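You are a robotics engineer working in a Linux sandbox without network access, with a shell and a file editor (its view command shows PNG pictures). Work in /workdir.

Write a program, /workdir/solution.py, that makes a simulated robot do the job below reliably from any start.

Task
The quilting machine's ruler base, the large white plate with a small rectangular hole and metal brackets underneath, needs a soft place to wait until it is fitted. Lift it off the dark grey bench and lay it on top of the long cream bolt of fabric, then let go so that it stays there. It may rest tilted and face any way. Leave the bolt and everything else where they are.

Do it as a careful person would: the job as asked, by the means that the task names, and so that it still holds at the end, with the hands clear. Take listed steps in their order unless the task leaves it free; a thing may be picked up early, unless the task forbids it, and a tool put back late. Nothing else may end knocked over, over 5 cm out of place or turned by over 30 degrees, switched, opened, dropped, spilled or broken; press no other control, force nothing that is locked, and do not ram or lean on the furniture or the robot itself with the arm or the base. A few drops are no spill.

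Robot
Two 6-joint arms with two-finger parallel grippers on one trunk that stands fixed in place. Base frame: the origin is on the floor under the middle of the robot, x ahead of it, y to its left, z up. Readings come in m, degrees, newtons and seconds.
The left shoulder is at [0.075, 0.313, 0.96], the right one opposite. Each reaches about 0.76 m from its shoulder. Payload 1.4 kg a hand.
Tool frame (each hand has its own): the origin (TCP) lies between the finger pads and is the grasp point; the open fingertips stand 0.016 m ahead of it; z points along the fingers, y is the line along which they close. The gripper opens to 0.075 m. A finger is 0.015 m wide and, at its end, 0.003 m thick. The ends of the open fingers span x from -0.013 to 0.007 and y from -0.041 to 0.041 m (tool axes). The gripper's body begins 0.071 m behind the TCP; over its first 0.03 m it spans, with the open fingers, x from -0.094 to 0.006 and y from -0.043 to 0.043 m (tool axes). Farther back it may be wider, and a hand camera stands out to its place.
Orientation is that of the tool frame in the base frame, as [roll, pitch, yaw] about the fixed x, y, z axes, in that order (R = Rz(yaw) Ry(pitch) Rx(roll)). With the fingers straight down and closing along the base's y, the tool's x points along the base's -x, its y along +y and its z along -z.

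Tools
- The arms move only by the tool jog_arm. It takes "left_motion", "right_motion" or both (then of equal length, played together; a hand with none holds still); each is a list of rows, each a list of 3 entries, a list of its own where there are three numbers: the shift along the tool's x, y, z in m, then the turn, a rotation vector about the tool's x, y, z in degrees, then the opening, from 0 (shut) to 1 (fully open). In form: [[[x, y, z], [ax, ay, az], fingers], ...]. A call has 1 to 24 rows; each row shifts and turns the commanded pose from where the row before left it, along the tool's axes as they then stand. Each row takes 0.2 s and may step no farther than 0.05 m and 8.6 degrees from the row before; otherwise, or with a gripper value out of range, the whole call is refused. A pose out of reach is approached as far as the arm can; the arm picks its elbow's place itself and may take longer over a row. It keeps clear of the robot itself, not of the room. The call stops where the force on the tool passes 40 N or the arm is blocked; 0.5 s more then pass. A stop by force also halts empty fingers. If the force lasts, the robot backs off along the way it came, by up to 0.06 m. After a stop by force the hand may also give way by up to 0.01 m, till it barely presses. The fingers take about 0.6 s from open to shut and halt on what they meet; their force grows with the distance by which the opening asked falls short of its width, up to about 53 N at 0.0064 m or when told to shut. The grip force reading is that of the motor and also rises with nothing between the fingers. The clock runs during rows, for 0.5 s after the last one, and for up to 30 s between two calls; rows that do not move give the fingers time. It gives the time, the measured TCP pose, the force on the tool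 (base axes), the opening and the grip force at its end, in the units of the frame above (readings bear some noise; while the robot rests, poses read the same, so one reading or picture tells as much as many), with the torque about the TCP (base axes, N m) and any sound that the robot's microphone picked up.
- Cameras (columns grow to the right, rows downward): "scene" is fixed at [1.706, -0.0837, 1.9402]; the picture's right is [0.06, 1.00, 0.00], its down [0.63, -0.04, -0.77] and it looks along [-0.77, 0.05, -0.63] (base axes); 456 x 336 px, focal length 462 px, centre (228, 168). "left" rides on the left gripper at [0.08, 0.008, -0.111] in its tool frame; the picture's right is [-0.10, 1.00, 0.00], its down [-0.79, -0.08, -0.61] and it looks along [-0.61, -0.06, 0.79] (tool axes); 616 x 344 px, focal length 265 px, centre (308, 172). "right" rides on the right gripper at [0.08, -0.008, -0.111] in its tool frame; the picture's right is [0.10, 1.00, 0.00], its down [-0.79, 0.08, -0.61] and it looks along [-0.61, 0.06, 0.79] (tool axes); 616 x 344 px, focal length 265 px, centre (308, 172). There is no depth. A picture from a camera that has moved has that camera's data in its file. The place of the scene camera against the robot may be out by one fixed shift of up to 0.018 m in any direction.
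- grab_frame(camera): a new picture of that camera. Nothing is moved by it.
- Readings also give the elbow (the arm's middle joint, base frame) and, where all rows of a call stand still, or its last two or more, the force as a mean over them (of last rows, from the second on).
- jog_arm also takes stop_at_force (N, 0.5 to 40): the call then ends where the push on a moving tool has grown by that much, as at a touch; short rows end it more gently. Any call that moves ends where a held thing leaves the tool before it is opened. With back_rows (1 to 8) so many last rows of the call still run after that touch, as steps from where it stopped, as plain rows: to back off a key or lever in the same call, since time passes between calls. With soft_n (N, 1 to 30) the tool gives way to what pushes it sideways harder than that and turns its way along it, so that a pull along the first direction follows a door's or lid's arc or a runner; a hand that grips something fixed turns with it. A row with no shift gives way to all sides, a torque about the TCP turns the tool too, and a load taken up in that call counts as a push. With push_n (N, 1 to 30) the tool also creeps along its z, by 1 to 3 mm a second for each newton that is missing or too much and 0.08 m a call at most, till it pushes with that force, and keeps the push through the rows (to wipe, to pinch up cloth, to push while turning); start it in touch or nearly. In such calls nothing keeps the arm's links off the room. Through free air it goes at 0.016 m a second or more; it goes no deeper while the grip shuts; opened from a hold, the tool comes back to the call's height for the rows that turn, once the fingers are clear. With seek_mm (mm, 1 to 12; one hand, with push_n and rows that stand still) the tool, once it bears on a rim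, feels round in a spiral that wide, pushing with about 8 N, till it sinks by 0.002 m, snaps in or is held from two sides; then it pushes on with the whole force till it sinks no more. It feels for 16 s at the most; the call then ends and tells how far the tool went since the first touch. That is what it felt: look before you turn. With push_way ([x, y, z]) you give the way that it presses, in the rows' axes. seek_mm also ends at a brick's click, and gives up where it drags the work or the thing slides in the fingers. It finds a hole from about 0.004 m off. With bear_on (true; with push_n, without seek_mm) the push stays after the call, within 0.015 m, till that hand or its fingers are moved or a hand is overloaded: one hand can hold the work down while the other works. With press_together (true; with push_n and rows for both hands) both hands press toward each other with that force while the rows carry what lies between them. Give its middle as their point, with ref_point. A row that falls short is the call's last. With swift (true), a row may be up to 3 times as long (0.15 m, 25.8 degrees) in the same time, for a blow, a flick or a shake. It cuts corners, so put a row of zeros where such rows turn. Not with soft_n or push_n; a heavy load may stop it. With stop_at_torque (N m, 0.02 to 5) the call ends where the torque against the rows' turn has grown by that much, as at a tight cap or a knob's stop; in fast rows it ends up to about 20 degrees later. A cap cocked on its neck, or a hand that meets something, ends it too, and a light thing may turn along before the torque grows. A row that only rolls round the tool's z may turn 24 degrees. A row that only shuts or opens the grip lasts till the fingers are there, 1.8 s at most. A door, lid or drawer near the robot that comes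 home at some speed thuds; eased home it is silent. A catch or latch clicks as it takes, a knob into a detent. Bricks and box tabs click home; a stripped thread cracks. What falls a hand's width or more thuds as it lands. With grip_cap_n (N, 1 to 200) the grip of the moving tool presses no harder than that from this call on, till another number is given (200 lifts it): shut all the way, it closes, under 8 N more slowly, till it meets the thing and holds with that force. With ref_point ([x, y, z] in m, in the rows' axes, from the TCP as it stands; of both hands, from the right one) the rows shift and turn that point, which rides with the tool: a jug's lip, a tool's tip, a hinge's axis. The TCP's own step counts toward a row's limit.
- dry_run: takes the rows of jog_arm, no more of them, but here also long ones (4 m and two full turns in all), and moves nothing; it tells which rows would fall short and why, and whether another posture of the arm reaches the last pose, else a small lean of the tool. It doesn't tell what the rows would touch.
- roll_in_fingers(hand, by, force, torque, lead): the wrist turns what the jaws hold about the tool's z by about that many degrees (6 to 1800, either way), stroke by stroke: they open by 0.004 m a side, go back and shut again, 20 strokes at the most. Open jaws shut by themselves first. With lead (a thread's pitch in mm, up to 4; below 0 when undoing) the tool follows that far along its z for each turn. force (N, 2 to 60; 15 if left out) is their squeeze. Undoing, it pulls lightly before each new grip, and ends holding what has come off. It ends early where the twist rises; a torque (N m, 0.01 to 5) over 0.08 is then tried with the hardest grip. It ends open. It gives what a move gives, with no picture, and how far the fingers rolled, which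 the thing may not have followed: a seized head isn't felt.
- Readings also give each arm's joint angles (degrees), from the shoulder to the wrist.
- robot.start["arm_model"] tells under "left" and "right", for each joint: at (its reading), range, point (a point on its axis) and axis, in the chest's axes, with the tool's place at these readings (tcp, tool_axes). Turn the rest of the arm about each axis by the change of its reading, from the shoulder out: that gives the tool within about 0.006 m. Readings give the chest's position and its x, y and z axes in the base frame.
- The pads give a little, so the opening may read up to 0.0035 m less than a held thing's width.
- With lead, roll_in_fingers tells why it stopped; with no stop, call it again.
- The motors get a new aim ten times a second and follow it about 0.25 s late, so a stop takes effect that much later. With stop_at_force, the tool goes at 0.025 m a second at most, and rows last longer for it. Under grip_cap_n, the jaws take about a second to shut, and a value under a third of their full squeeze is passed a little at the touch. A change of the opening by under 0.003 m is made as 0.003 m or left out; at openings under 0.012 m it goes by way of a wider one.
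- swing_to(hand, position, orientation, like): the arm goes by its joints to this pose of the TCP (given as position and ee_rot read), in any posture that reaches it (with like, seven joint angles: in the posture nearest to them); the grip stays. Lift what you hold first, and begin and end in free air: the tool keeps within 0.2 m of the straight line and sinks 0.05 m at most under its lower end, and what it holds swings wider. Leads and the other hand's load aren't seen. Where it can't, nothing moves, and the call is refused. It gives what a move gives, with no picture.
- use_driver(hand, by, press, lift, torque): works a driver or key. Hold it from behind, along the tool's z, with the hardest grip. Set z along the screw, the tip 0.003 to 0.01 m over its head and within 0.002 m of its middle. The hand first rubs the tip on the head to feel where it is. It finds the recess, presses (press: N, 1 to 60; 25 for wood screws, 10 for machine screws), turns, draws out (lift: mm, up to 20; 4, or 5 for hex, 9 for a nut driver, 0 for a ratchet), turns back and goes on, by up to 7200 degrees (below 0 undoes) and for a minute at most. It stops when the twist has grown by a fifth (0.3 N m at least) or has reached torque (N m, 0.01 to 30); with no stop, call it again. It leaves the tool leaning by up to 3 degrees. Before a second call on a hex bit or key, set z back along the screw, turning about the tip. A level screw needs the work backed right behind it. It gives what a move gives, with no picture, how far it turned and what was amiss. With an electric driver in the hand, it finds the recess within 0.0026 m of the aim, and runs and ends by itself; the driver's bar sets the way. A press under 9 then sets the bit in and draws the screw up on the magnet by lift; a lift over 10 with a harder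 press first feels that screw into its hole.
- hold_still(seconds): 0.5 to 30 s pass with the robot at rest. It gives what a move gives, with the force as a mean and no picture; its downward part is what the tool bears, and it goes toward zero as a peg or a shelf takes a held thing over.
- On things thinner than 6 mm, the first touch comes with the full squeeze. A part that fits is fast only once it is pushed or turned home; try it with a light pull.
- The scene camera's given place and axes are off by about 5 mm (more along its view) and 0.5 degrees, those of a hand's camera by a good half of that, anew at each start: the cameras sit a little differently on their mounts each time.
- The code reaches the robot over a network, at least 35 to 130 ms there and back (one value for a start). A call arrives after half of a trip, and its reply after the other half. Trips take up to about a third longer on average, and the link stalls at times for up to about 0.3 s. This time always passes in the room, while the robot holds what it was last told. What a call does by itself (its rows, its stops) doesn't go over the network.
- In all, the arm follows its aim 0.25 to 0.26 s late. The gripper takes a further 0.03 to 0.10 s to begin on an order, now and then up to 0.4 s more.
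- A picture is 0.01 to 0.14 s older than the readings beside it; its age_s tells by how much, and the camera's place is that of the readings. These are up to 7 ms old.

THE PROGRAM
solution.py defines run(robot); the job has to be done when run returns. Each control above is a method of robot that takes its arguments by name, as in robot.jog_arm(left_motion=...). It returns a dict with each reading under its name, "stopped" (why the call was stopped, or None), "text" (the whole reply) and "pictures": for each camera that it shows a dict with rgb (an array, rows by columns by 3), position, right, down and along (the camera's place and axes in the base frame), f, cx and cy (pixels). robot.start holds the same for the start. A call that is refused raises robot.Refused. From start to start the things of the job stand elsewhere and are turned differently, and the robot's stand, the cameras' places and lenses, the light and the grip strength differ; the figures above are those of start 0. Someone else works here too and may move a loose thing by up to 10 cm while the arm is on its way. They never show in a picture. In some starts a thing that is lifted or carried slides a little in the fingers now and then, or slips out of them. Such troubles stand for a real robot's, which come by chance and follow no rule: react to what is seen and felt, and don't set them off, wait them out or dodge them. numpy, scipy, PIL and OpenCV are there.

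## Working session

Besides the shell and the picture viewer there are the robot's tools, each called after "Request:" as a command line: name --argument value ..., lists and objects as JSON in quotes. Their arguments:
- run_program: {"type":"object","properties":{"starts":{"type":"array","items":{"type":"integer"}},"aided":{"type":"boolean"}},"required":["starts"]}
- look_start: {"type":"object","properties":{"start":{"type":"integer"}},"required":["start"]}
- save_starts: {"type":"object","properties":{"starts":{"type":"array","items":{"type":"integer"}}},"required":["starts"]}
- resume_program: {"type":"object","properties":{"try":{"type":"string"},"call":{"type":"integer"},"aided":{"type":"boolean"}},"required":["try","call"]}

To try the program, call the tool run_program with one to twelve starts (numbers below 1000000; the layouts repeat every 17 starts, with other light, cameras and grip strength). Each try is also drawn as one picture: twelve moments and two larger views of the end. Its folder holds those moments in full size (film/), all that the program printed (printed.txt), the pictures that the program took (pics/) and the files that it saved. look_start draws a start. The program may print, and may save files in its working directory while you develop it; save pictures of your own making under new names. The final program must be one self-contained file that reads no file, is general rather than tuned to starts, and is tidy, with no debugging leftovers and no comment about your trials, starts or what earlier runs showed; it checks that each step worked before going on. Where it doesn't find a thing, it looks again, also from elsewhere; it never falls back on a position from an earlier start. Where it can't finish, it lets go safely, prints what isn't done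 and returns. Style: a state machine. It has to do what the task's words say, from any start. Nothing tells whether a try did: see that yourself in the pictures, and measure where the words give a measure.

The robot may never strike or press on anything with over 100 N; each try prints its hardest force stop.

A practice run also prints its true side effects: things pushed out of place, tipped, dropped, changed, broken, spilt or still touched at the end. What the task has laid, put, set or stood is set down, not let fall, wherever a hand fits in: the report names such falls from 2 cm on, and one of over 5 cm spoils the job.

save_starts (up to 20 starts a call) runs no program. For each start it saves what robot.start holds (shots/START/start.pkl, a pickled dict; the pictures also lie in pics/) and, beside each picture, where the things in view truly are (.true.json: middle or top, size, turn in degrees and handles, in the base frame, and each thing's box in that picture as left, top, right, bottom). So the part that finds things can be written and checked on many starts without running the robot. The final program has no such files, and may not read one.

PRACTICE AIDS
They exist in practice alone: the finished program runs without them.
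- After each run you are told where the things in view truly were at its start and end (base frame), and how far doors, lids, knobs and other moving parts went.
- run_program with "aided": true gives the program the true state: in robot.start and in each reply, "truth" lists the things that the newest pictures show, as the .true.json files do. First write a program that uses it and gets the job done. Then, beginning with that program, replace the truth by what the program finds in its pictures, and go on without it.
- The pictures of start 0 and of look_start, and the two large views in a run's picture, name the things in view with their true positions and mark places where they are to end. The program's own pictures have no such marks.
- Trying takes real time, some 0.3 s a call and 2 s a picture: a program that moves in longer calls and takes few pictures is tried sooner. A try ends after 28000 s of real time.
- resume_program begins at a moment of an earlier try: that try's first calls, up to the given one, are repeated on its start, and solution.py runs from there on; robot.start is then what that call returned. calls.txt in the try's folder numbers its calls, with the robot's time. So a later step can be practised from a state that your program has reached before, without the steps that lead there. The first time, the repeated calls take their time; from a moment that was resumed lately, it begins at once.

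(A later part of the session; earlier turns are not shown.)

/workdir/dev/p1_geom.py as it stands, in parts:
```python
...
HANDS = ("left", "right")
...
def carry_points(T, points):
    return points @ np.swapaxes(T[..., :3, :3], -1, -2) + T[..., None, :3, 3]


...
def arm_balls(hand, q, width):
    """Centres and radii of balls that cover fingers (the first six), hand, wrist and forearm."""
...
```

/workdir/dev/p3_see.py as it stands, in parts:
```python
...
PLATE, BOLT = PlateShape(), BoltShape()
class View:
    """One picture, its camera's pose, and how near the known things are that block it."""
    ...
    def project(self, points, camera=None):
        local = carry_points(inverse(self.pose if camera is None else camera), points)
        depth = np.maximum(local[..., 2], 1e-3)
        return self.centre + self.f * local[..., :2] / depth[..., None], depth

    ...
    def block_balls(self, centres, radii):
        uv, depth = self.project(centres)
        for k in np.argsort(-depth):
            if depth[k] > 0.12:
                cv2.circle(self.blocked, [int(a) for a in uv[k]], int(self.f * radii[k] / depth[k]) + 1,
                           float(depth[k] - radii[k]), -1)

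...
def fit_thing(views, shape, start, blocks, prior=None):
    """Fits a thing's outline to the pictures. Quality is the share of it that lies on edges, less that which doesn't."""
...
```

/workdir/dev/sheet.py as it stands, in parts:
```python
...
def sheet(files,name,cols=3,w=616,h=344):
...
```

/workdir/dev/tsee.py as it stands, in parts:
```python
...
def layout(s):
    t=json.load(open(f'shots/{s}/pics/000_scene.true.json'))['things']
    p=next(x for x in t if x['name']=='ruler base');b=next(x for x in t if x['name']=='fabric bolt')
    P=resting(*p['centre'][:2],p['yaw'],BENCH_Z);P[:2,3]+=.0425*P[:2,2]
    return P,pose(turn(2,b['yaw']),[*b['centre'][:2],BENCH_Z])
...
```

```bash
cd /workdir; cat dev/p3_see.py; cat dev/tsee.py; cat dev/base.py; cat solution.py
```

```text
# -------------------------------------------------------------- perception

CAMERA_ON_TOOL = {hand: np.array([0.08, 0.008 * SIDE[hand], -0.111]) for hand in HANDS}

Fit = namedtuple("Fit", "pose quality spread")


def rounded_outline(half, radius, spacing):
    """Points round a rounded rectangle about the origin, and the outward normals there."""
    points, normals = [], []
    for k in range(4):
        R = turn(2, 90 * k)
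        a, b = half[k % 2], half[1 - k % 2] - radius
        run = np.linspace(-b, b, 2 * int(b / spacing) + 1)
        diagonal = np.array([1.0, 1.0, 0.0]) / np.sqrt(2)
        points += [R @ [a, t, 0] for t in run] + [R @ ([a - radius, b, 0] + radius * diagonal)]
        normals += [R[:, 0]] * len(run) + [R @ diagonal]
    return np.array(points), np.array(normals)


class Shape:
    """What a thing looks like: an even, light face inside a known outline."""

    def __init__(self, half, radius, level, prior):
        self.rim, self.normals = rounded_outline(half, radius, 0.012)
        self.rim[:, 2] = level
        self.prior = np.r_[prior[:3], np.radians(prior[3:])]
        rim, normals = self.rim[::3], self.normals[::3]
        self.inside = np.vstack([rim - 0.022 * normals, rim[::3] * [0.5, 0.5, 1]])
        self.outside = rim + 0.024 * normals


class PlateShape(Shape):
    def __init__(self):
        super().__init__(PLATE_HALF, PLATE_ROUND, 0.0, [0.05, 0.05, 0.05, 15, 15, 15])

    def outline(self, eye):
        """The rim's points as they show from eye, in the thing's frame."""
        facing = ((eye - self.rim) * self.normals).sum(1) > 0
        blur = np.clip(np.linalg.norm(eye) - 0.5, 0, 0.5)
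        return self.rim - np.outer(facing, [0, 0, blur * PLATE_THICK])


class BoltShape(Shape):
    ROUND = 0.021

    def __init__(self):
        super().__init__(BOLT_HALF, 0.025, BOLT_HEIGHT * 0.6, [0.05, 0.05, 1e-5, 1e-3, 1e-3, 15])

    def outline(self, eye):
        core = self.rim - self.ROUND * self.normals
        core[:, 2] = BOLT_HEIGHT - self.ROUND
        out = np.cross(np.cross([0, 0, 1], self.normals), eye - core)
        return core + self.ROUND * out / np.linalg.norm(out, axis=1, keepdims=True)


PLATE, BOLT = PlateShape(), BoltShape()


class View:
    """One picture, its camera's pose, and how near the known things are that block it."""

    def __init__(self, picture):
        self.told = pose(np.stack([picture[k] for k in ("right", "down", "along")], 1), picture["position"])
        self.told[:3, :3] = Rotation.from_matrix(self.told[:3, :3]).as_matrix()
        self.pose = self.told
        self.f, self.centre = picture["f"], np.array([picture["cx"], picture["cy"]]) - 0.5
        self.rgb = cv2.GaussianBlur(np.asarray(picture["rgb"], np.float32), (0, 0), 0.7)
        soft = cv2.GaussianBlur(self.rgb, (0, 0), 0.8) + 8
        self.tone = np.stack([np.log(soft.mean(2)) / 0.3, np.log(soft[..., :2].mean(2) / soft[..., 2]) / 0.08], -1)
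        self.blocked = np.full(self.rgb.shape[:2], np.inf, np.float32)

    def project(self, points, camera=None):
        local = carry_points(inverse(self.pose if camera is None else camera), points)
        depth = np.maximum(local[..., 2], 1e-3)
        return self.centre + self.f * local[..., :2] / depth[..., None], depth

    def pixels(self, uv, depth, blocked=None):
        """Row and column of each point, and whether it is in plain sight."""
        blocked = self.blocked if blocked is None else blocked
        size = np.array(blocked.shape[::-1])
        at = np.clip(np.rint(uv), 0, size - 1).astype(int)
        index = at[..., 1], at[..., 0]
        return index, ((uv > 1) & (uv < size - 2)).all(-1) & (depth > 0.03) & (blocked[index] > depth)

    def block_balls(self, centres, radii):
        uv, depth = self.project(centres)
        for k in np.argsort(-depth):
            if depth[k] > 0.12:
                cv2.circle(self.blocked, [int(a) for a in uv[k]], int(self.f * radii[k] / depth[k]) + 1,
                           float(depth[k] - radii[k]), -1)

    def block_own_hand(self, hand, tool, width):
        for part in hand_parts(width):
            uv, _ = self.project(carry_points(tool, part), self.told)
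            self.fill(self.blocked, uv, 6)

    def behind(self, plate):
        """What blocks the view of things that lie lower than the plate, the plate included."""
        blocked = self.blocked.copy()
        if plate is not None:
            uv, depth = self.project(carry_points(plate, np.vstack([PLATE.rim, PLATE_HULL])))
            if (depth > 0.03).any():
                self.fill(blocked, uv[depth > 0.03], 3)
        return blocked

    @staticmethod
    def fill(image, uv, margin):
        hull = cv2.convexHull(np.clip(uv, -5000, 5000).astype(np.int32))
        cv2.fillConvexPoly(image, hull, 0.0)
        cv2.polylines(image, [hull], True, 0.0, 2 * margin)


def hand_parts(width):
    """Corner points of the two fingers and of the palm, in the tool frame."""
    finger = np.array([[0.007, 0, 0.016], [-0.013, 0, 0.016], [0.007, 0.004, 0.016], [0.007, 0, -0.07],
                       [-0.07, 0, -0.07], [0.007, 0.022, -0.055], [0.007, 0.022, -0.075]]) + [0, width / 2, 0]
    palm = np.array(list(itertools.product((-0.09, 0.008), (-0.047, 0.047), (-0.068, -0.12))))
    return finger, finger * [1, -1, 1], palm


def likeness(tone, reference):
    return 1 / (1 + ((tone - reference) ** 2).sum(-1) ** 2)


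LIGHT = np.log(105.0) / 0.3


def face_scores(view, shape, poses, blocked=None, camera=None):
    """How well each pose frames one even, light patch: up to 1, and 0 where nothing can be told."""
    inner, seen = view.pixels(*view.project(carry_points(poses, shape.inside), camera), blocked)
    outer, around = view.pixels(*view.project(carry_points(poses, shape.outside), camera), blocked)
    tone = view.tone[inner]
    light = seen & (tone[..., 0] > LIGHT)
    scores = -0.5 * seen.mean(-1)
    worth = light.sum(-1) > np.maximum(0.5 * seen.sum(-1), 4)
    if worth.any():
        tone, seen, around = tone[worth], seen[worth], around[worth]
        ranked = np.sort(np.where(light[worth][..., None], tone, np.inf), axis=1)
        reference = ranked[np.arange(len(ranked)), light[worth].sum(-1) // 2][:, None]
        within = (seen * (2 * likeness(tone, reference) - 1)).mean(-1)
        beyond = (around * (1 - 3 * likeness(view.tone[outer[0][worth], outer[1][worth]], reference))).mean(-1)
        scores[worth] = 0.6 * within + 0.4 * beyond
    return scores


def match_edges(view, shape, T, reach, blocked=None):
    """Finds the thing's edge within reach pixels of its outline.

    Gives the outline's points (thing's frame), the normals in the picture, the
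    edge's place along them, and how many of the points were in plain sight.
    """
    local = shape.outline(carry_points(inverse(T), view.pose[None, :3, 3])[0])
    points = carry_points(T, local)
    uv, depth = view.project(points)
    run = view.project(points + 0.002 * np.cross([0, 0, 1], shape.normals) @ T[:3, :3].T)[0] - uv
    run /= np.linalg.norm(run, axis=1, keepdims=True) + 1e-9
    normal = run[:, ::-1] * [-1, 1]
    inner, seen = view.pixels(*view.project(carry_points(T, shape.inside)), blocked)
    tone = view.tone[inner]
    tone = tone[seen & (tone[:, 0] > LIGHT)]
    _, clear = view.pixels(uv, depth, blocked)
    if len(tone) < 4:
        return local[:0], normal[:0], np.zeros(0), clear.sum()

    steps = np.arange(-reach - 3, reach + 3.1, 0.5)
    line = uv[:, None] + steps[:, None] * normal[:, None]

    def sample(image, along=0.0):
        at = (line + along * run[:, None]).astype(np.float32)
        return cv2.remap(image, at[..., 0], at[..., 1], cv2.INTER_LINEAR, borderMode=cv2.BORDER_REPLICATE)

    like = likeness(sample(view.tone) * 0.7, np.median(tone, 0) * 0.7)
    colour = (sample(view.rgb, -1.5) + sample(view.rgb) + sample(view.rgb, 1.5)) / 3
    step = np.linalg.norm(colour[:, 8:-4] - colour[:, 4:-8], axis=-1)
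    slant = np.linalg.norm(sample(view.rgb, 1.0) - sample(view.rgb, -1.0), axis=-1)[:, 6:-6]
    open_line = view.pixels(line, depth[:, None], blocked)[1]
    usable = open_line[:, :-12] & open_line[:, 12:] & (step > 18) & (step > 1.8 * slant)
    fall = np.clip(2 * (like[:, :-12] - like[:, 12:]), 0, 1) * like[:, :-12]
    response = usable * fall * np.sqrt(step) * (1 - 0.3 * np.abs(steps[6:-6]) / reach)
    best = response.argmax(1)
    rows = np.arange(len(best))
    window = np.clip(best[:, None] + np.arange(-3, 4), 0, step.shape[1] - 1)
    weights = step[rows[:, None], window] ** 4 + 1e-6
    offset = (weights * steps[6:-6][window]).sum(1) / weights.sum(1)
    found = response[rows, best] > 1.0
    return local[found], normal[found], ((uv * normal).sum(1) + offset)[found], clear.sum()


def edge_errors(view, T, match):
    """Misses (pixels) of a match, its points, and how each miss grows as its point moves."""
    local, normal, target, _ = match
    points = carry_points(T, local)
    uv, depth = view.project(points)
    slope = np.c_[view.f * normal, -((uv - view.centre) * normal).sum(1)] / depth[:, None]
    return (uv * normal).sum(1) - target, points, slope @ view.pose[:3, :3].T


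def weighed(misses, lever, slope, scale):
    """Normal equations for a pose step, with far misses weighed down."""
    J = np.c_[slope, np.cross(lever, slope)]
    w = 1 / (1 + (misses / scale) ** 2) ** 2 / (2.5 * scale) ** 2
    return J.T @ (w[:, None] * J), J.T @ (w * misses)


def pixel_span(view, T, length):
    return view.f * length / max(np.linalg.norm(T[:3, 3] - view.pose[:3, 3]), 0.25)


def fit_thing(views, shape, start, blocks, prior=None):
    """Fits a thing's outline to the pictures. Quality is the share of it that lies on edges, less that which doesn't."""
    T, stiff = start, np.diag((shape.prior if prior is None else prior) ** -2.0)
    for length in (0.04, 0.03, 0.018, 0.01, 0.007):
        reaches = [max(np.ceil(pixel_span(v, T, length)), 2.0) for v in views]
        matches = [match_edges(v, shape, T, r, b) for v, r, b in zip(views, reaches, blocks)]
        for tighten in (0.8, 0.5, 0.35):
            H, g = stiff.copy(), stiff @ difference(T, start)
            for view, match, reach in zip(views, matches, reaches):
                misses, points, slope = edge_errors(view, T, match)
                dH, dg = weighed(misses, points - T[:3, 3], slope, tighten * reach)
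                H, g = H + dH, g + dg
            T = nudged(T, -np.linalg.solve(H, g))
    shares = []
    for view, match, reach in zip(views, matches, reaches):
        hits = (np.abs(edge_errors(view, T, match)[0]) < 0.55 * reach).sum()
        shares.append((hits - 0.5 * max(match[3] - hits, 0)) / len(shape.rim))
    variance = np.diag(np.linalg.inv(H))
    return Fit(T, max(shares) + 0.5 * (sum(shares) - max(shares)), np.sqrt(variance[:2].sum() + 0.02 * variance[5]))


def search(views, shape, guesses, plate=None, keep=5):
    """The best fit that any of the guesses leads to, or None. With plate, the thing may lie under it."""
    blocks = [v.behind(plate) for v in views]
    scores = sum(np.concatenate([face_scores(v, shape, guesses[i:i + 4000], b) for i in range(0, len(guesses), 4000)])
                 for v, b in zip(views, blocks))
    fits = []
    for _ in range(keep):
        k = scores.argmax()
        if scores[k] < 0.1:
            break
        fits.append(fit_thing(views, shape, guesses[k], blocks))
        near = np.linalg.norm(guesses[:, :3, 3] - guesses[k, :3, 3], axis=1) < 0.035
        scores[near & ((guesses[:, :3, :3] * guesses[k, :3, :3]).sum((1, 2)) > 2.9)] = -1
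    return max(fits, key=lambda fit: fit.quality, default=None)


def bench_grid(yaws):
    return (a.ravel() for a in np.meshgrid(np.arange(0.36, 1.0, 0.025), np.arange(-0.5, 0.56, 0.025), yaws))


def lying_plates(surfaces=(BENCH_Z,)):
    x, y, yaw = bench_grid(np.arange(-180, 180, 12))
    return np.concatenate([resting(x, y, yaw, surface) for surface in surfaces])


def lying_bolts():
    x, y, yaw = bench_grid(np.arange(-90, 90, 6))
    return pose(turn(2, yaw), np.c_[x, y, np.full_like(x, BENCH_Z)])

import json,time,sys,os,pickle
from PIL import Image
exec(open('dev/p1_geom.py').read()+open('dev/p2_plan.py').read()+open('dev/p3_see.py').read())
np.set_printoptions(precision=3,suppress=True,linewidth=200)
def layout(s):
    t=json.load(open(f'shots/{s}/pics/000_scene.true.json'))['things']
    p=next(x for x in t if x['name']=='ruler base');b=next(x for x in t if x['name']=='fabric bolt')
    P=resting(*p['centre'][:2],p['yaw'],BENCH_Z);P[:2,3]+=.0425*P[:2,2]
    return P,pose(turn(2,b['yaw']),[*b['centre'][:2],BENCH_Z])
def draw(v,things,sc=2):
    im=cv2.resize(v.rgb.astype(np.uint8),None,fx=sc,fy=sc,interpolation=cv2.INTER_CUBIC)
    m=cv2.resize(np.isfinite(v.blocked).astype(np.uint8),None,fx=sc,fy=sc,interpolation=cv2.INTER_NEAREST)>0
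    im[m,2]=np.minimum(im[m,2].astype(int)+50,255)
    for sh,T,c in things:
        if T is None: continue
        uv,d=v.project(carry_points(T,sh.outline(carry_points(inverse(T),v.pose[None,:3,3])[0])))
        for p,z in zip(uv,d):
            if z>.03 and abs(p).max()<3000: cv2.circle(im,[int(round((a+.5)*sc-.5)) for a in p],1,c,-1)
    return im
if __name__=='__main__':
  S=[int(a) for a in sys.argv[1:]] or sorted(int(s) for s in os.listdir('shots'))
  LP,LB=lying_plates(),lying_bolts();E=[]
  for s in S:
    if not os.path.exists(f'shots/{s}/start.pkl'): continue
    d=pickle.load(open(f'shots/{s}/start.pkl','rb'));P,B=layout(s);t=time.time()
    v=View(d['pictures']['scene'])
    for h in HANDS: v.block_balls(*arm_balls(h,np.delete(d[h+'_joint angles'],2),.075))
    p=search([v],PLATE,LP)
    if p is None: print(s,'no plate');continue
    dz=BENCH_Z+REST_HEIGHT-p.pose[2,3];v.pose=shift(0,0,dz)@v.pose;Pp=shift(0,0,dz)@p.pose
    b=search([v],BOLT,LB,Pp)
    if b is None: print(s,'no bolt');continue
    ep=difference(Pp,P);eb=b.pose[:3,3]-B[:3,3];rel=eb[:2]-ep[:2];ya=wrap(2*(heading(b.pose)-heading(B)))/2
    E.append([*ep[:2],*np.degrees(ep[3:]),dz,*rel,ya,p.quality,b.quality,p.spread,b.spread])
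    if len(S)<20 or p.quality<.7 or b.quality<.6 or np.abs(rel).max()>.015 or np.degrees(abs(ep[3:])).max()>2: print(s,np.array(E[-1]),'%.1fs'%(time.time()-t))
    Image.fromarray(draw(v,[(PLATE,Pp,(255,0,0)),(BOLT,b.pose,(0,255,0))])).save(f'/tmp/d{s}.png')
  print(np.percentile(E,[0,10,50,90,100],axis=0),time.time()-t)
import numpy as np, cv2, pickle
from scipy.spatial.transform import Rotation as Rot
from PIL import Image
np.set_printoptions(precision=4,suppress=True,linewidth=200)
def rot(ax,deg): return Rot.from_euler(ax,deg,degrees=True).as_matrix()
def pose(R,p):
    T=np.eye(4);T[:3,:3]=R;T[:3,3]=p;return T
def shift(x,y,z): return pose(np.eye(3),[x,y,z])
R0=np.array([[0,0,1],[0,1,0],[-1,0,0.]])
LO=np.array([-148,-88,2,-88,2,-118.]);HI=np.array([173,118,175,88,178,118.])
SG={'left':-1,'right':1}
FA=np.hypot(.245,.06);FB=np.degrees(np.arctan2(.06,.245))
def fk(h,q):
    s=SG[h];B=np.array([.06,-.3*s,.96]);R=rot('z',s*q[0]);p=B+R@[.02,0,0]
    R=R@rot('y',q[1]);e=p+R@[0,0,.264];R=R@rot('y',q[2]-90);w=e+R@[.245,0,.06]
    R=R@rot('y',q[3]);c=w+R@[.074,0,0];R=R@rot('z',-s*(q[4]-90))@rot('x',s*q[5])@R0
    return pose(R,c+R@[.044,0,.1663]),np.array([p,e,w,c])
def ik(h,T):
    s=SG[h];R=T[:3,:3];c=T[:3,3]-R@[.044,0,.1663]-[.06,-.3*s,.96]
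    a1=np.degrees(np.arctan2(c[1],c[0]));M=rot('z',-a1)@R@R0.T
    pit,a6,a7=Rot.from_matrix(M).as_euler('YZX',degrees=True)
    r=np.hypot(c[0],c[1])-.02-.074*np.cos(np.radians(pit));z=c[2]+.074*np.sin(np.radians(pit))
    d=np.hypot(r,z);cb=(d*d+.264**2-FA**2)/(2*d*.264);ce=(d*d-.264**2-FA**2)/(2*FA*.264)
    if abs(ce)>1: return None
    q2=np.degrees(np.arctan2(r,z)-np.arccos(cb));q4=np.degrees(np.arccos(ce))+FB
    q5=(pit-(q2+q4-90)+180)%360-180
    return np.array([s*a1,q2,q4,q5,90-s*a6,s*a7])
def margin(q): return -99 if q is None else min((q-LO).min(),(HI-q).min())
def tcp(r,h): return pose(rot('xyz',r[h+'_ee_rot']),r[h+'_position'])
def q6(r,h): return np.delete(r[h+'_joint angles'],2)
class Arm:
    def __init__(s,robot,h):
        s.robot=robot;s.h=h;s.r=robot.start;s.cmd=tcp(s.r,h);s.g=1.0
    def rows(s,Ts,step=.04,turn=7.):
        out=[];A=s.cmd
        for B in Ts:
            D=np.linalg.inv(A)@B;rv=Rot.from_matrix(D[:3,:3]).as_rotvec()
            n=max(1,int(np.ceil(max(np.linalg.norm(D[:3,3])/step,np.degrees(np.linalg.norm(rv))/turn))))
            Q=np.eye(3)
            for i in range(n):
                out.append([(Q.T@D[:3,3]/n).tolist(),(np.degrees(rv)/n).tolist(),s.g]);Q=Q@Rot.from_rotvec(rv/n).as_matrix()
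            A=B
        return out
    def go(s,Ts,step=.04,turn=7.,**kw):
        rows=s.rows(Ts,step,turn)
        for i in range(0,len(rows),24):
            s.r=s.robot.jog_arm(**{s.h+'_motion':rows[i:i+24]},**kw)
            if 'out of reach' in s.r['text']: print([l for l in s.r['text'].split('\n') if 'reach' in l]);s.cmd=tcp(s.r,s.h);s.show();raise SystemExit
            if s.r['stopped']: print('STOP',s.r['stopped']);s.cmd=tcp(s.r,s.h);s.show();return s.r
        s.cmd=Ts[-1];s.show();return s.r
    def goj(s,T,**kw):
        a=ik(s.h,s.cmd);b=ik(s.h,T);n=int(np.abs(a-b).max()/4)+2
        return s.go([fk(s.h,a+(b-a)*t)[0] for t in np.linspace(0,1,n)[1:]],**kw)
    def grip(s,g,n=3,**kw):
        s.g=g;s.r=s.robot.jog_arm(**{s.h+'_motion':[[[0,0,0],[0,0,0],g]]*n},**kw);s.show();return s.r
    def show(s):
        T=tcp(s.r,s.h);h=s.h
        print('t',s.r['time_s'],'p',T[:3,3],'err',T[:3,3]-s.cmd[:3,3],np.degrees(Rot.from_matrix(T[:3,:3]@s.cmd[:3,:3].T).as_rotvec()).round(1),'q',q6(s.r,h),'F',s.r[h+'_wrist_force'],'M',s.r[h+'_wrist_torque'],'w',s.r[h+'_width'],s.r[h+'_finger_force'],list((s.r.get('pictures') or {}).keys()))
def thing(r,name):
    t=r['truth'];t=t['things'] if isinstance(t,dict) else t
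    return next((x for x in t if x['name']==name),None)
def grasp_pose(P,pt,heading,side):
    z=np.array([np.cos(np.radians(heading)),np.sin(np.radians(heading)),0]);y=np.array([0,0,side*1.]);x=np.cross(y,z)
    return P@pose(np.stack([x,y,z],1),pt)
def swing(robot,h,q):
    T=fk(h,q)[0]
    return robot.swing_to(hand=h,position=T[:3,3].tolist(),orientation=Rot.from_matrix(T[:3,:3]).as_euler('xyz',degrees=True).tolist(),like=np.insert(q,2,0).tolist())
import numpy as np, cv2, pickle
from scipy.spatial.transform import Rotation as Rot
from PIL import Image
np.set_printoptions(precision=4,suppress=True,linewidth=200)
def rot(ax,deg): return Rot.from_euler(ax,deg,degrees=True).as_matrix()
def pose(R,p):
    T=np.eye(4);T[:3,:3]=R;T[:3,3]=p;return T
def shift(x,y,z): return pose(np.eye(3),[x,y,z])
R0=np.array([[0,0,1],[0,1,0],[-1,0,0.]])
LO=np.array([-148,-88,2,-88,2,-118.]);HI=np.array([173,118,175,88,178,118.])
SG={'left':-1,'right':1}
FA=np.hypot(.245,.06);FB=np.degrees(np.arctan2(.06,.245))
def fk(h,q):
    s=SG[h];B=np.array([.06,-.3*s,.96]);R=rot('z',s*q[0]);p=B+R@[.02,0,0]
    R=R@rot('y',q[1]);e=p+R@[0,0,.264];R=R@rot('y',q[2]-90);w=e+R@[.245,0,.06]
    R=R@rot('y',q[3]);c=w+R@[.074,0,0];R=R@rot('z',-s*(q[4]-90))@rot('x',s*q[5])@R0
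    return pose(R,c+R@[.044,0,.1663]),np.array([p,e,w,c])
def ik(h,T):
    s=SG[h];R=T[:3,:3];c=T[:3,3]-R@[.044,0,.1663]-[.06,-.3*s,.96]
    a1=np.degrees(np.arctan2(c[1],c[0]));M=rot('z',-a1)@R@R0.T
    pit,a6,a7=Rot.from_matrix(M).as_euler('YZX',degrees=True)
    r=np.hypot(c[0],c[1])-.02-.074*np.cos(np.radians(pit));z=c[2]+.074*np.sin(np.radians(pit))
    d=np.hypot(r,z);cb=(d*d+.264**2-FA**2)/(2*d*.264);ce=(d*d-.264**2-FA**2)/(2*FA*.264)
    if abs(ce)>1: return None
    q2=np.degrees(np.arctan2(r,z)-np.arccos(cb));q4=np.degrees(np.arccos(ce))+FB
    q5=(pit-(q2+q4-90)+180)%360-180
    return np.array([s*a1,q2,q4,q5,90-s*a6,s*a7])
def margin(q): return -99 if q is None else min((q-LO).min(),(HI-q).min())
def tcp(r,h): return pose(rot('xyz',r[h+'_ee_rot']),r[h+'_position'])
def q6(r,h): return np.delete(r[h+'_joint angles'],2)
class Arm:
    def __init__(s,robot,h):
        s.robot=robot;s.h=h;s.r=robot.start;s.cmd=tcp(s.r,h);s.g=1.0
    def rows(s,Ts,step=.04,turn=7.):
        out=[];A=s.cmd
        for B in Ts:
            D=np.linalg.inv(A)@B;rv=Rot.from_matrix(D[:3,:3]).as_rotvec()
            n=max(1,int(np.ceil(max(np.linalg.norm(D[:3,3])/step,np.degrees(np.linalg.norm(rv))/turn))))
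            Q=np.eye(3)
            for i in range(n):
                out.append([(Q.T@D[:3,3]/n).tolist(),(np.degrees(rv)/n).tolist(),s.g]);Q=Q@Rot.from_rotvec(rv/n).as_matrix()
            A=B
        return out
    def go(s,Ts,step=.04,turn=7.,**kw):
        rows=s.rows(Ts,step,turn)
        for i in range(0,len(rows),24):
            s.r=s.robot.jog_arm(**{s.h+'_motion':rows[i:i+24]},**kw)
            if 'out of reach' in s.r['text']: print([l for l in s.r['text'].split('\n') if 'reach' in l]);s.cmd=tcp(s.r,s.h);s.show();raise SystemExit
            if s.r['stopped']: print('STOP',s.r['stopped']);s.cmd=tcp(s.r,s.h);s.show();return s.r
        s.cmd=Ts[-1];s.show();return s.r
    def goj(s,T,**kw):
        a=ik(s.h,s.cmd);b=ik(s.h,T);n=int(np.abs(a-b).max()/4)+2
        return s.go([fk(s.h,a+(b-a)*t)[0] for t in np.linspace(0,1,n)[1:]],**kw)
    def grip(s,g,n=3,**kw):
        s.g=g;s.r=s.robot.jog_arm(**{s.h+'_motion':[[[0,0,0],[0,0,0],g]]*n},**kw);s.show();return s.r
    def show(s):
        T=tcp(s.r,s.h);h=s.h
        print('t',s.r['time_s'],'p',T[:3,3],'err',T[:3,3]-s.cmd[:3,3],np.degrees(Rot.from_matrix(T[:3,:3]@s.cmd[:3,:3].T).as_rotvec()).round(1),'q',q6(s.r,h),'F',s.r[h+'_wrist_force'],'M',s.r[h+'_wrist_torque'],'w',s.r[h+'_width'],s.r[h+'_finger_force'],list((s.r.get('pictures') or {}).keys()))
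def thing(r,name):
    t=r['truth'];t=t['things'] if isinstance(t,dict) else t
    return next((x for x in t if x['name']==name),None)
def grasp_pose(P,pt,heading,side):
    z=np.array([np.cos(np.radians(heading)),np.sin(np.radians(heading)),0]);y=np.array([0,0,side*1.]);x=np.cross(y,z)
    return P@pose(np.stack([x,y,z],1),pt)
def swing(robot,h,q):
    T=fk(h,q)[0]
    return robot.swing_to(hand=h,position=T[:3,3].tolist(),orientation=Rot.from_matrix(T[:3,:3]).as_euler('xyz',degrees=True).tolist(),like=np.insert(q,2,0).tolist())
def run(robot):
    L=Arm(robot,'left');L.g=0;Rr=Arm(robot,'right')
    t=robot.start['time_s']
    def rec(qc,r,tag):
        nonlocal t
        T=tcp(r,'left');C=fk('left',qc)[0];qm=q6(r,'left')
        print(tag,'dt %.1f'%(r['time_s']-t),'qc',qc.round(1),'off',(qc-qm).round(1),'e %.4f'%np.linalg.norm(T[:3,3]-C[:3,3]),'z %.3f'%T[2,3],r['stopped']);t=r['time_s']
    def sw(q):
        q=np.array(q,float);r=swing(robot,'left',q);L.cmd=fk('left',q)[0];rec(q,r,'swing')
    sw([-32.,-16,85,35,25,47]);sw([-22.,-13,82,20,35,60]);sw([-12.,-10,79,10,42,78]);sw([-6,-8,77,2,47,93])
    swing(robot,'right',np.array([-10,-15,100,30,80,0.]))
    for q in([20,-15,125,-35,70,0],[30,-10,130,-40,70,0],[10,10,110,-40,30,0],[45,0,125,-50,80,0]):
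        swing(robot,'right',np.array(q,float));r=robot.grab_frame(camera='right');print(thing(r,'ruler base'))
    robot.grab_frame(camera='scene')
    sw([-4,-12,90,-20,52,106])
    for q in([45,0,125,-50,80,0],[10,10,110,-40,30,0]):
        swing(robot,'right',np.array(q,float));r=robot.grab_frame(camera='right');print(thing(r,'ruler base'))
    robot.grab_frame(camera='scene')
    swing(robot,'right',np.array([-10,-15,100,30,80,0.]))
    sw([-6,-8,77,2,47,93]);sw([-15,-15,80,2,70,75]);sw([-15,-15,80,2,90,70]);sw([-15,-15,80,2,90,70.5]);sw([-14,-15,80,2,90,70.5]);sw([15,-15,80,2,90,70.5]);sw([-15,-15,80,2,90,70.5])
    for k in (1,2,4,8):
        q=np.array([-15+k,-15,80,2,90,70.5]);rows=L.rows([fk('left',q)[0]],.01,2)+[[[0,0,0],[0,0,0],0]]*k;r=robot.jog_arm(left_motion=rows);rec(q,r,'trail%d'%k)
        sw([-15,-15,80,2,90,70.5])
    q=np.array([15,-15,80,2,90,70.5]);rows=L.rows([fk('left',q-[30-30*i/24,0,0,0,0,0])[0] for i in range(1,25)]);r=robot.jog_arm(left_motion=rows);rec(q,r,'long')
    r=robot.grab_frame(camera='scene');print(thing(r,'ruler base'))
```

View /workdir/start0/pics/000_scene.png

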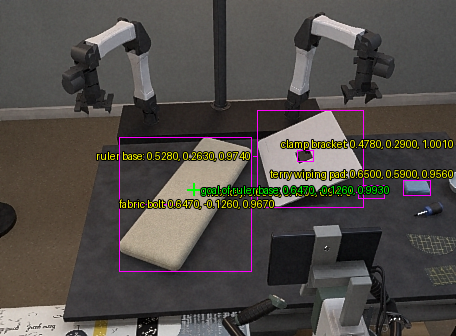

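```bash
cd /workdir; ls runs/*; cat runs/005_start2/printed.txt | head -80; cat runs/005_start2/calls.txt | cut -c1-200 | head -60; cat dev/sheet.py
```

```text
runs/002_start2:
calls.txt
film
film.png
pics
printed.txt
solution.py

runs/003_start2:
calls.txt
film
film.png
pics
printed.txt
solution.py

runs/004_start2:
calls.txt
film
film.png
log.pkl
pics
printed.txt
solution.py

runs/005_start2:
calls.txt
film
film.png
log.pkl
pics
printed.txt
solution.py

runs/006_start2:
calls.txt
film
film.png
pics
printed.txt
solution.py

runs/007_start2:
calls.txt
film
film.png
pics
printed.txt
solution.py
swing 21.3 qc [-32. -16.  85.  35.  25.  47.] off [ 0.  -1.7 -3.2 -6.7 -6.7  2.1] e 0.0515 ang 11.8 z 1.255 None
time_s: 21.3
left_position: [0.3824, 0.3154, 1.2548]
left_ee_rot: [-104.2, 22.3, -124.4]
left_wrist_force: [-1.5, -1.6, -13.9]
left_wrist_torque: [0.87, 0.95, 0.0]
left_width: 0.0065
left_finger_force: 51.2
left_joint angles: [-32.0, -14.3, 0.0, 88.2, 41.7, 31.7, 44.9]
left_elbow: [0.022, 0.276, 1.216]
right_position: [0.2367, -0.4637, 1.0349]
right_ee_rot: [-179.3, 0.0, 179.8]
right_wrist_force: [0.7, 0.2, 0.6]
right_wrist_torque: [0.0, -0.01, 0.0]
right_width: 0.0749
right_finger_force: 0.0
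right_joint angles: [-36.2, 1.3, 0.0, 90.7, 87.5, 90.6, -36.1]
right_elbow: [0.0808, -0.3149, 1.2241]
chest position: [0.0, 0.0, 0.9601]
chest axes: [[1.0, 0.0, -0.0002], [0.0, 1.0, -0.0001], [0.0002, 0.0001, 1.0]]
move  22.7 qc [-25.  -20.   85.   21.5  35.   54. ] off [ -0.1  -2.5  -2.7 -10.9  -2.4   2.6] e 0.0604 ang 14.3 z 1.292 None
hold  25.3 qc [-25.  -20.   85.   21.5  35.   54. ] off [ -0.1  -2.5  -2.7 -11.   -2.3   2.6] e 0.0604 ang 14.3 z 1.292 None
still 27.6 qc [-25.  -20.   85.   21.5  35.   54. ] off [ -0.1  -2.5  -2.7 -10.9  -2.3   2.6] e 0.0605 ang 14.3 z 1.292 None
creep 30.6 qc [-25.  -20.   85.   21.5  35.   54. ] off [  0.1  -2.5  -2.6 -11.1  -2.2   2.6] e 0.0598 ang 14.4 z 1.293 None
move  31.8 qc [-25.  -20.   85.   19.   42.   55.4] off [  0.2  -2.5  -2.6 -12.6  -1.8   2.7] e 0.0685 ang 15.9 z 1.292 None
hold  34.4 qc [-25.  -20.   85.   19.   42.   55.4] off [  0.2  -2.5  -2.6 -12.6  -1.7   2.7] e 0.0687 ang 16.0 z 1.292 None
still 36.6 qc [-25.  -20.   85.   19.   42.   55.4] off [  0.2  -2.5  -2.7 -12.6  -1.7   2.7] e 0.0688 ang 16.0 z 1.292 None
creep 39.4 qc [-25.  -20.   85.   19.   42.   55.4] off [  0.   -2.7  -2.6 -13.   -1.8   2.7] e 0.0707 ang 16.6 z 1.290 None
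move  40.5 qc [-25.  -20.   85.   16.6  49.   56.8] off [  0.2  -2.5  -2.8 -14.1  -1.7   2.8] e 0.0797 ang 17.9 z 1.291 None
hold  43.0 qc [-25.  -20.   85.   16.6  49.   56.8] off [  0.3  -2.5  -2.8 -14.1  -1.7   2.8] e 0.0800 ang 17.9 z 1.291 None
still 45.3 qc [-25.  -20.   85.   16.6  49.   56.8] off [  0.3  -2.5  -2.8 -14.1  -1.7   2.8] e 0.0801 ang 17.9 z 1.291 None
creep 48.1 qc [-25.  -20.   85.   16.6  49.   56.8] off [  0.1  -3.3  -2.3 -14.9  -1.8   2.7] e 0.0838 ang 19.0 z 1.287 None
move  49.1 qc [-25.  -20.   85.   14.2  56.   58.2] off [  0.2  -3.1  -2.5 -15.7  -1.8   2.8] e 0.0925 ang 20.1 z 1.290 None
hold  51.7 qc [-25.  -20.   85.   14.2  56.   58.2] off [  0.2  -3.1  -2.5 -15.7  -1.8   2.8] e 0.0926 ang 20.1 z 1.290 None
still 53.9 qc [-25.  -20.   85.   14.2  56.   58.2] off [  0.2  -3.1  -2.5 -15.7  -1.8   2.8] e 0.0926 ang 20.1 z 1.290 None
creep 57.0 qc [-25.  -20.   85.   14.2  56.   58.2] off [  0.4  -5.6  -5.  -31.4  -4.7   5. ] e 0.1732 ang 39.9 z 1.208 stopped in row 10 (left hand): the arm was blocked; the commanded pose is now the measured one
swing 57.9 qc [-25.  -20.   85.   14.2  56.   58.2] off [  0.1  -3.1  -3.5 -14.6  -3.7   3.3] e 0.0986 ang 20.0 z 1.286 None
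move  59.0 qc [-25.  -20.   85.   11.7  63.   59.6] off [  0.2  -2.7  -3.6 -16.   -1.4   4. ] e 0.1044 ang 20.8 z 1.290 None
hold  61.6 qc [-25.  -20.   85.   11.7  63.   59.6] off [  0.1  -2.7  -3.5 -16.   -1.4   4. ] e 0.1042 ang 20.8 z 1.291 None
still 63.8 qc [-25.  -20.   85.   11.7  63.   59.6] off [  0.1  -2.7  -3.5 -16.   -1.4   4. ] e 0.1041 ang 20.8 z 1.291 None
creep 67.1 qc [-25.  -20.   85.   11.7  63.   59.6] off [  0.4  -6.2  -5.4 -33.   -4.2   7.6] e 0.1964 ang 42.3 z 1.197 stopped in row 11 (left hand): the arm was blocked; the commanded pose is now the measured one
swing 68.0 qc [-25.  -20.   85.   11.7  63.   59.6] off [  0.1  -3.5  -3.  -15.3  -2.8   4.7] e 0.1052 ang 20.3 z 1.292 None
move  69.5 qc [-25.  -20.   85.    9.3  70.   61. ] off [  0.6  -5.5  -6.1 -33.2  -2.5   7.5] e 0.2056 ang 43.1 z 1.200 stopped in row 2 (left hand): the arm was blocked; the commanded pose is now the measured one
time_s: 69.5
left_position: [0.4201, 0.3796, 1.2001]
left_ee_rot: [-120.4, 23.7, -97.5]
left_wrist_force: [-1.1, 1.6, -9.3]
left_wrist_torque: [0.17, 1.23, -0.17]
left_width: 0.0068
left_finger_force: 50.9
left_joint angles: [-25.6, -14.5, 0.0, 91.1, 42.5, 72.5, 53.5]
left_elbow: [0.0179, 0.28, 1.216]
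right_position: [0.2366, -0.4637, 1.0349]
right_ee_rot: [-179.3, 0.0, 179.8]
right_wrist_force: [-1.0, -0.2, 0.8]
right_wrist_torque: [-0.01, 0.04, -0.01]
right_width: 0.0749
right_finger_force: 0.0
right_joint angles: [-36.2, 1.3, 0.0, 90.7, 87.5, 90.6, -36.1]
right_elbow: [0.0808, -0.3149, 1.2241]
left joints allow a turn about the tool's z of: [170.0, -60.0]
chest position: [0.0001, 0.0001, 0.9601]
chest axes: [[1.0, 0.0, -0.0002], [0.0, 1.0, -0.0002], [0.0002, 0.0002, 1.0]]
stops so far: 3
stopped in row 2 (left hand): the arm was blocked; the commanded pose is now the measured one
swing 70.5 qc [-25.  -20.   85.    9.3  70.   61. ] off [  0.2  -3.1  -3.9 -15.4  -2.4   4.5] e 0.1143 ang 21.5 z 1.296 None
move  72.2 qc [-25.  -20.   85.    5.8  80.   63. ] off [  0.1  -5.7  -6.8 -36.2  -2.8   8.2] e 0.2348 ang 48.2 z 1.190 stopped in row 3 (left hand): the arm was blocked; the commanded pose is now the measured one
time_s: 72.2
left_position: [0.4212, 0.4068, 1.1898]
left_ee_rot: [-123.2, 26.9, -89.6]
left_wrist_force: [-1.2, 0.3, -8.4]
left_wrist_torque: [-0.06, 1.2, -0.13]
left_width: 0.0068
left_finger_force: 50.8
left_joint angles: [-25.1, -14.3, 0.0, 91.8, 42.0, 82.8, 54.8]
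left_elbow: [0.019, 0.2811, 1.216]
right_position: [0.2366, -0.4637, 1.0349]
right_ee_rot: [-179.3, 0.0, 179.8]
right_wrist_force: [1.2, -0.2, -0.5]
right_wrist_torque: [-0.01, 0.01, -0.02]
1 2.6 s jog_arm
2 7.0 s jog_arm
3 7.8 s jog_arm
4 9.5 s jog_arm
5 11.5 s jog_arm
6 11.6 s grab_frame
7 12.8 s jog_arm
8 14.6 s jog_arm
9 16.4 s jog_arm
10 18.5 s jog_arm
11 19.3 s jog_arm
12 20.1 s jog_arm
13 20.2 s grab_frame
14 20.3 s grab_frame
15 21.3 s swing_to
16 22.7 s jog_arm
17 25.3 s hold_still
18 27.6 s jog_arm
19 30.6 s jog_arm
20 31.8 s jog_arm
21 34.4 s hold_still
22 36.6 s jog_arm
23 39.4 s jog_arm
24 40.5 s jog_arm
25 43.0 s hold_still
26 45.3 s jog_arm
27 48.1 s jog_arm
28 49.1 s jog_arm
29 51.7 s hold_still
30 53.9 s jog_arm
31 57.0 s jog_arm
32 57.9 s swing_to
33 59.0 s jog_arm
34 61.6 s hold_still
35 63.8 s jog_arm
36 67.1 s jog_arm
37 68.0 s swing_to
38 69.5 s jog_arm
39 70.5 s swing_to
40 72.2 s jog_arm
41 73.1 s swing_to
42 74.8 s jog_arm
43 75.8 s swing_to
44 75.9 s grab_frame
import sys,glob,numpy as np,cv2
from PIL import Image
def sheet(files,name,cols=3,w=616,h=344):
    ims=[]
    for f in files:
        im=np.array(Image.open(f).convert('RGB'));s=min(w/im.shape[1],h/im.shape[0])
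        im=cv2.resize(im,None,fx=s,fy=s,interpolation=cv2.INTER_CUBIC if s>1 else cv2.INTER_AREA)[:h,:w]
        o=np.zeros((h,w,3),np.uint8);o[:im.shape[0],:im.shape[1]]=im
        cv2.putText(o,f.replace('runs/','').replace('pics/','')[:-4],(5,15),0,0.5,(255,255,0),1);ims.append(o)
    while len(ims)%cols: ims.append(np.zeros_like(ims[0]))
    Image.fromarray(np.vstack([np.hstack(ims[i:i+cols]) for i in range(0,len(ims),cols)])).save(name)
if __name__=='__main__':
    sheet(sys.argv[3:],sys.argv[1],int(sys.argv[2]))
```

```bash
cd /workdir; ls runs/00[3467]*/pics/*.png; python3 dev/tsee.py 55 1 3 11 14 37 63 28; python3 - <<'E'
import sys;sys.path.insert(0,'dev')
from sheet import sheet
sheet([f'/tmp/d{s}.png' for s in (55,1,3,11)],'dev/s.png',2,912,672)
E
```

```text
runs/003_start2/pics/000_left.png
runs/003_start2/pics/000_right.png
runs/003_start2/pics/000_scene.png
runs/003_start2/pics/004_left.png
runs/003_start2/pics/005_scene.png
runs/003_start2/pics/007_left.png
runs/003_start2/pics/009_left.png
runs/003_start2/pics/010_scene.png
runs/003_start2/pics/012_left.png
runs/003_start2/pics/014_scene.png
runs/003_start2/pics/016_scene.png
runs/003_start2/pics/018_scene.png
runs/003_start2/pics/020_scene.png
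runs/003_start2/pics/021_left.png
runs/003_start2/pics/023_scene.png
runs/004_start2/pics/000_left.png
runs/004_start2/pics/000_right.png
runs/004_start2/pics/000_scene.png
runs/004_start2/pics/007_left.png
runs/004_start2/pics/016_scene.png
runs/004_start2/pics/017_left.png
runs/004_start2/pics/021_scene.png
runs/004_start2/pics/026_scene.png
runs/004_start2/pics/030_scene.png
runs/004_start2/pics/034_scene.png
runs/004_start2/pics/035_left.png
runs/004_start2/pics/037_scene.png
runs/004_start2/pics/039_scene.png
runs/004_start2/pics/041_scene.png
runs/004_start2/pics/043_scene.png
runs/004_start2/pics/045_scene.png
runs/004_start2/pics/046_left.png
runs/004_start2/pics/051_scene.png
runs/004_start2/pics/054_scene.png
runs/004_start2/pics/055_left.png
runs/006_start2/pics/019_left.png
runs/006_start2/pics/027_right.png
runs/006_start2/pics/029_right.png
runs/006_start2/pics/031_right.png
runs/006_start2/pics/033_right.png
runs/006_start2/pics/034_scene.png
runs/007_start2/pics/019_left.png
runs/007_start2/pics/027_right.png
runs/007_start2/pics/029_right.png
runs/007_start2/pics/031_right.png
runs/007_start2/pics/033_right.png
runs/007_start2/pics/034_scene.png
runs/007_start2/pics/037_right.png
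runs/007_start2/pics/039_right.png
runs/007_start2/pics/040_scene.png
runs/007_start2/pics/062_scene.png
55 [-0.051 -0.458 -3.857 -1.205 21.415 -0.002  0.025  0.48   0.155  0.67   0.179  0.029  0.014] 0.7s
1 [-0.007  0.004  0.274 -0.73  -0.277  0.004  0.01   0.004 -0.616  1.     0.384  0.008  0.003] 0.7s
3 [-0.013  0.012 -0.234 -0.56  -0.137  0.016  0.003  0.002  0.389  1.     0.384  0.017  0.004] 0.7s
11 [-0.002 -0.005 -0.036 -0.531 -0.463  0.005 -0.004 -0.01   0.203  1.     0.371  0.007  0.003] 0.7s
14 [ 0.005 -0.004 -0.156 -0.44  -0.365  0.003 -0.01  -0.01   0.254  1.     0.25   0.009  0.003] 0.7s
37 [ 0.016 -0.001 -0.363 -0.598 -1.327  0.012 -0.     0.004 -2.379  1.     0.491  0.008  0.002] 0.7s
63 [ 0.002 -0.022 -1.474  0.11  -0.154  0.009  0.005  0.011 -3.461  0.815  0.527  0.017  0.003] 0.8s
28 [ 0.002 -0.016 -0.286  0.074 -0.903  0.007 -0.007  0.006 -0.237  0.535  0.786  0.03   0.006] 0.7s
[[-0.051 -0.458 -3.857 -1.205 -1.327 -0.002 -0.01  -0.01  -3.461  0.535  0.179  0.007  0.002]
 [-0.025 -0.153 -2.189 -0.872 -1.03   0.001 -0.008 -0.01  -2.704  0.63   0.229  0.008  0.003]
 [-0.    -0.004 -0.26  -0.545 -0.321  0.006  0.001  0.004 -0.041  1.     0.384  0.013  0.003]
 [ 0.008  0.006  0.057  0.085  6.329  0.013  0.015  0.152  0.295  1.     0.604  0.029  0.009]
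 [ 0.016  0.012  0.274  0.11  21.415  0.016  0.025  0.48   0.389  1.     0.786  0.03   0.014]] 0.9477031230926514
```

View /workdir/dev/s.png

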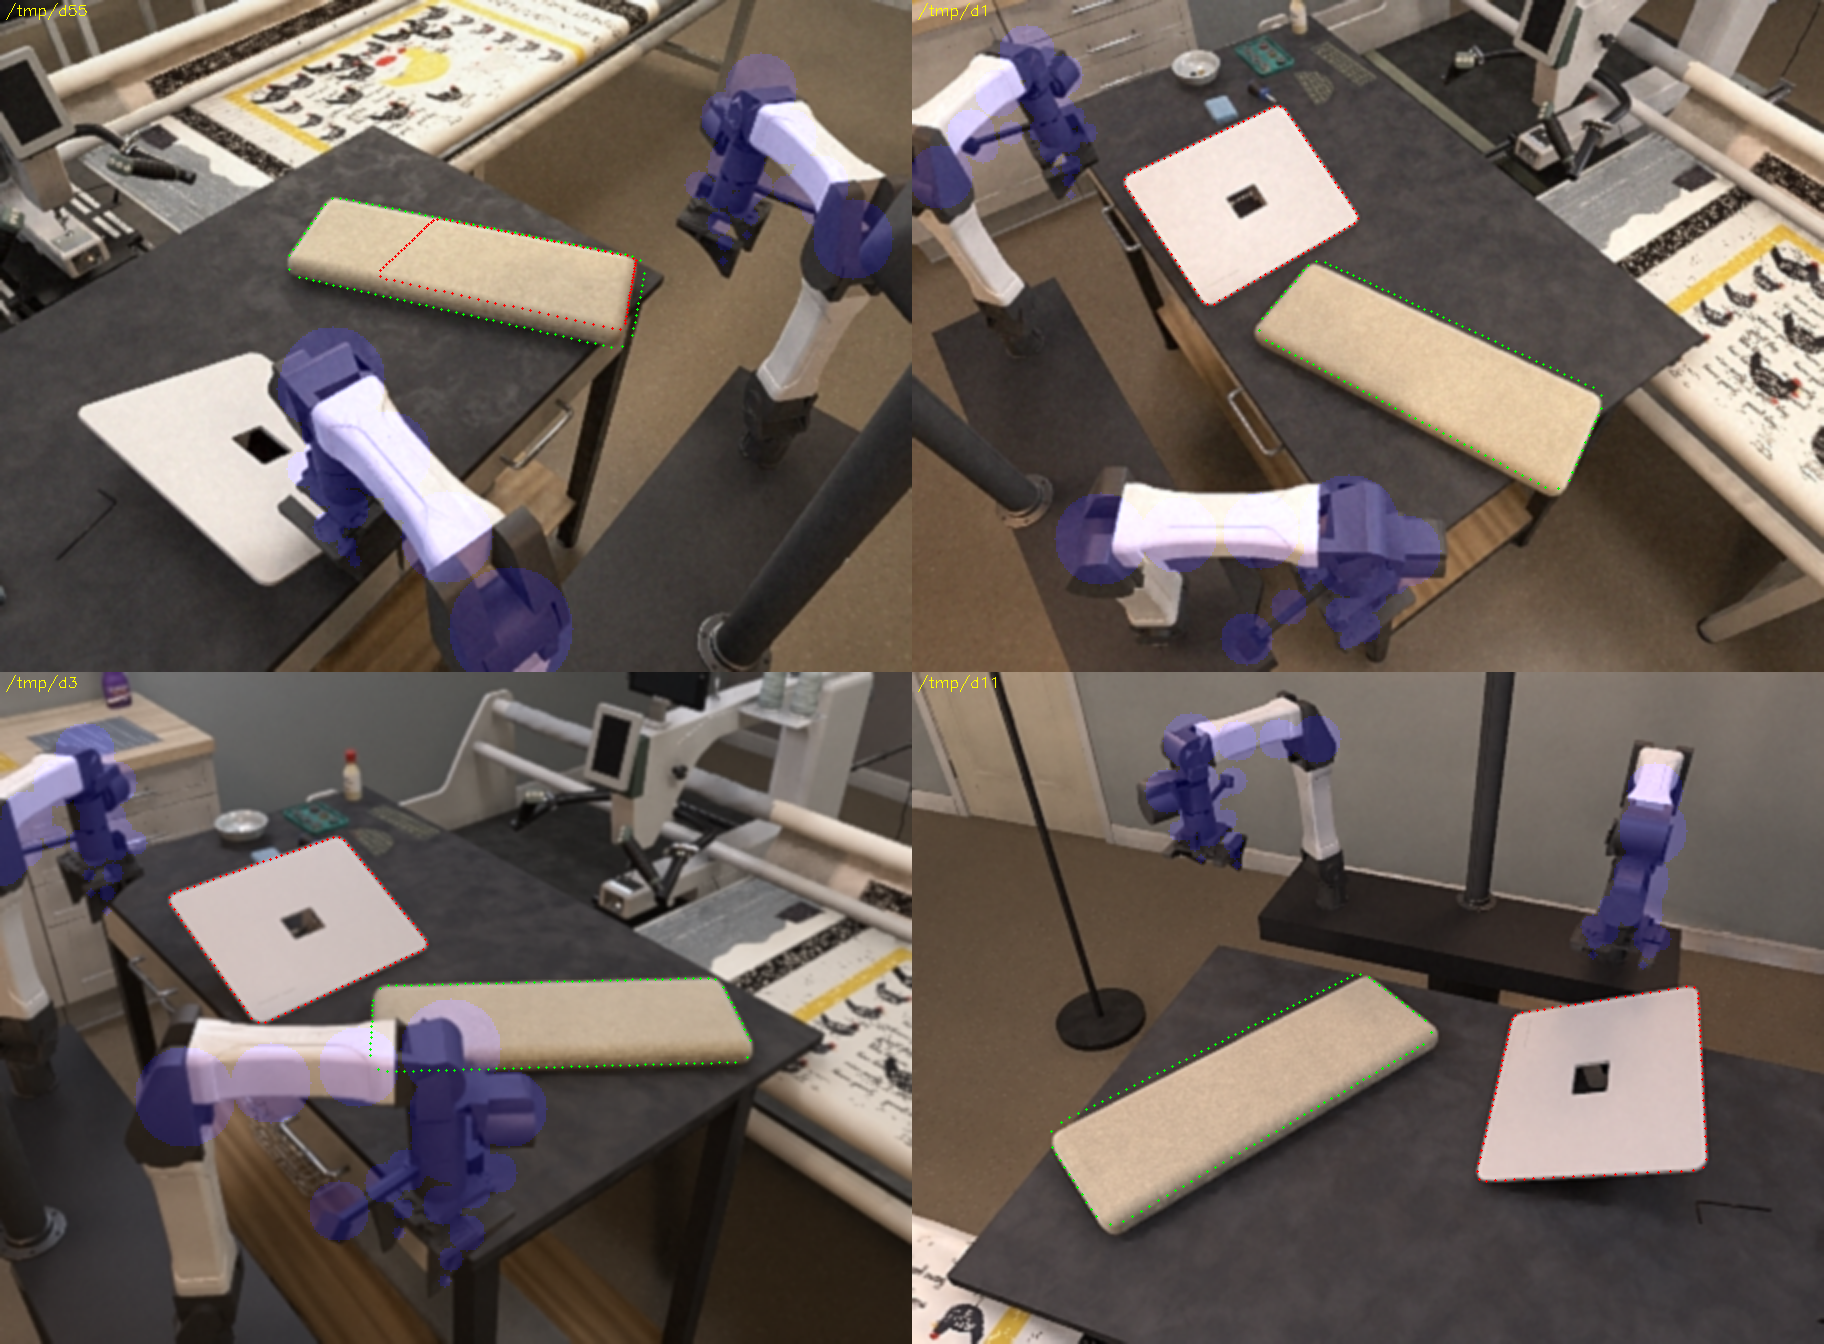

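```bash
cd /workdir; cat > /tmp/hole.py <<'E'
exec(open('dev/tsee.py').read().split("if __name__")[0])
acc=[];accb=[]
xs=np.arange(-.19,.19,.0005);ys=np.arange(.155,-.155,-.0005);X,Y=np.meshgrid(xs,ys)
pts=np.stack([X,Y,0*X],-1).reshape(-1,3)
for s in range(0,50):
    if not os.path.exists(f'shots/{s}/start.pkl'): continue
    d=pickle.load(open(f'shots/{s}/start.pkl','rb'));P,B=layout(s)
    v=View(d['pictures']['scene'])
    for h in HANDS: v.block_balls(*arm_balls(h,np.delete(d[h+'_joint angles'],2),.075))
    p=fit_thing([v],PLATE,P,[v.blocked])
    if p.quality<.98: continue
    uv,_=v.project(carry_points(p.pose,pts));uv=uv.reshape(*X.shape,2).astype(np.float32)
    im=cv2.remap(np.asarray(d['pictures']['scene']['rgb'],np.float32),uv[...,0],uv[...,1],cv2.INTER_CUBIC)
    acc.append(im/np.median(im[200:400,100:250].reshape(-1,3),0))
m=np.median(acc,0);print(len(acc))
g=m.mean(2);hole=(g<.6)&(abs(X)<.06)&(abs(Y)<.06)
print(X[hole].min(),X[hole].max(),Y[hole].min(),Y[hole].max())
row=g[np.argmin(abs(ys-Y[hole].mean()))];col=g[:,np.argmin(abs(xs-X[hole].mean()))]
print(xs[np.where(np.diff(row>.6))[0]],ys[np.where(np.diff(col>.6))[0]])
Image.fromarray(np.clip(m*220,0,255).astype(np.uint8)).save('dev/s.png')
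E
python3 /tmp/hole.py
```

```text
33
-0.02999999999999986 0.031500000000000195 -0.026500000000000162 0.02099999999999988
[-0.176 -0.029  0.031  0.177] [ 0.143  0.021 -0.026 -0.143]
```

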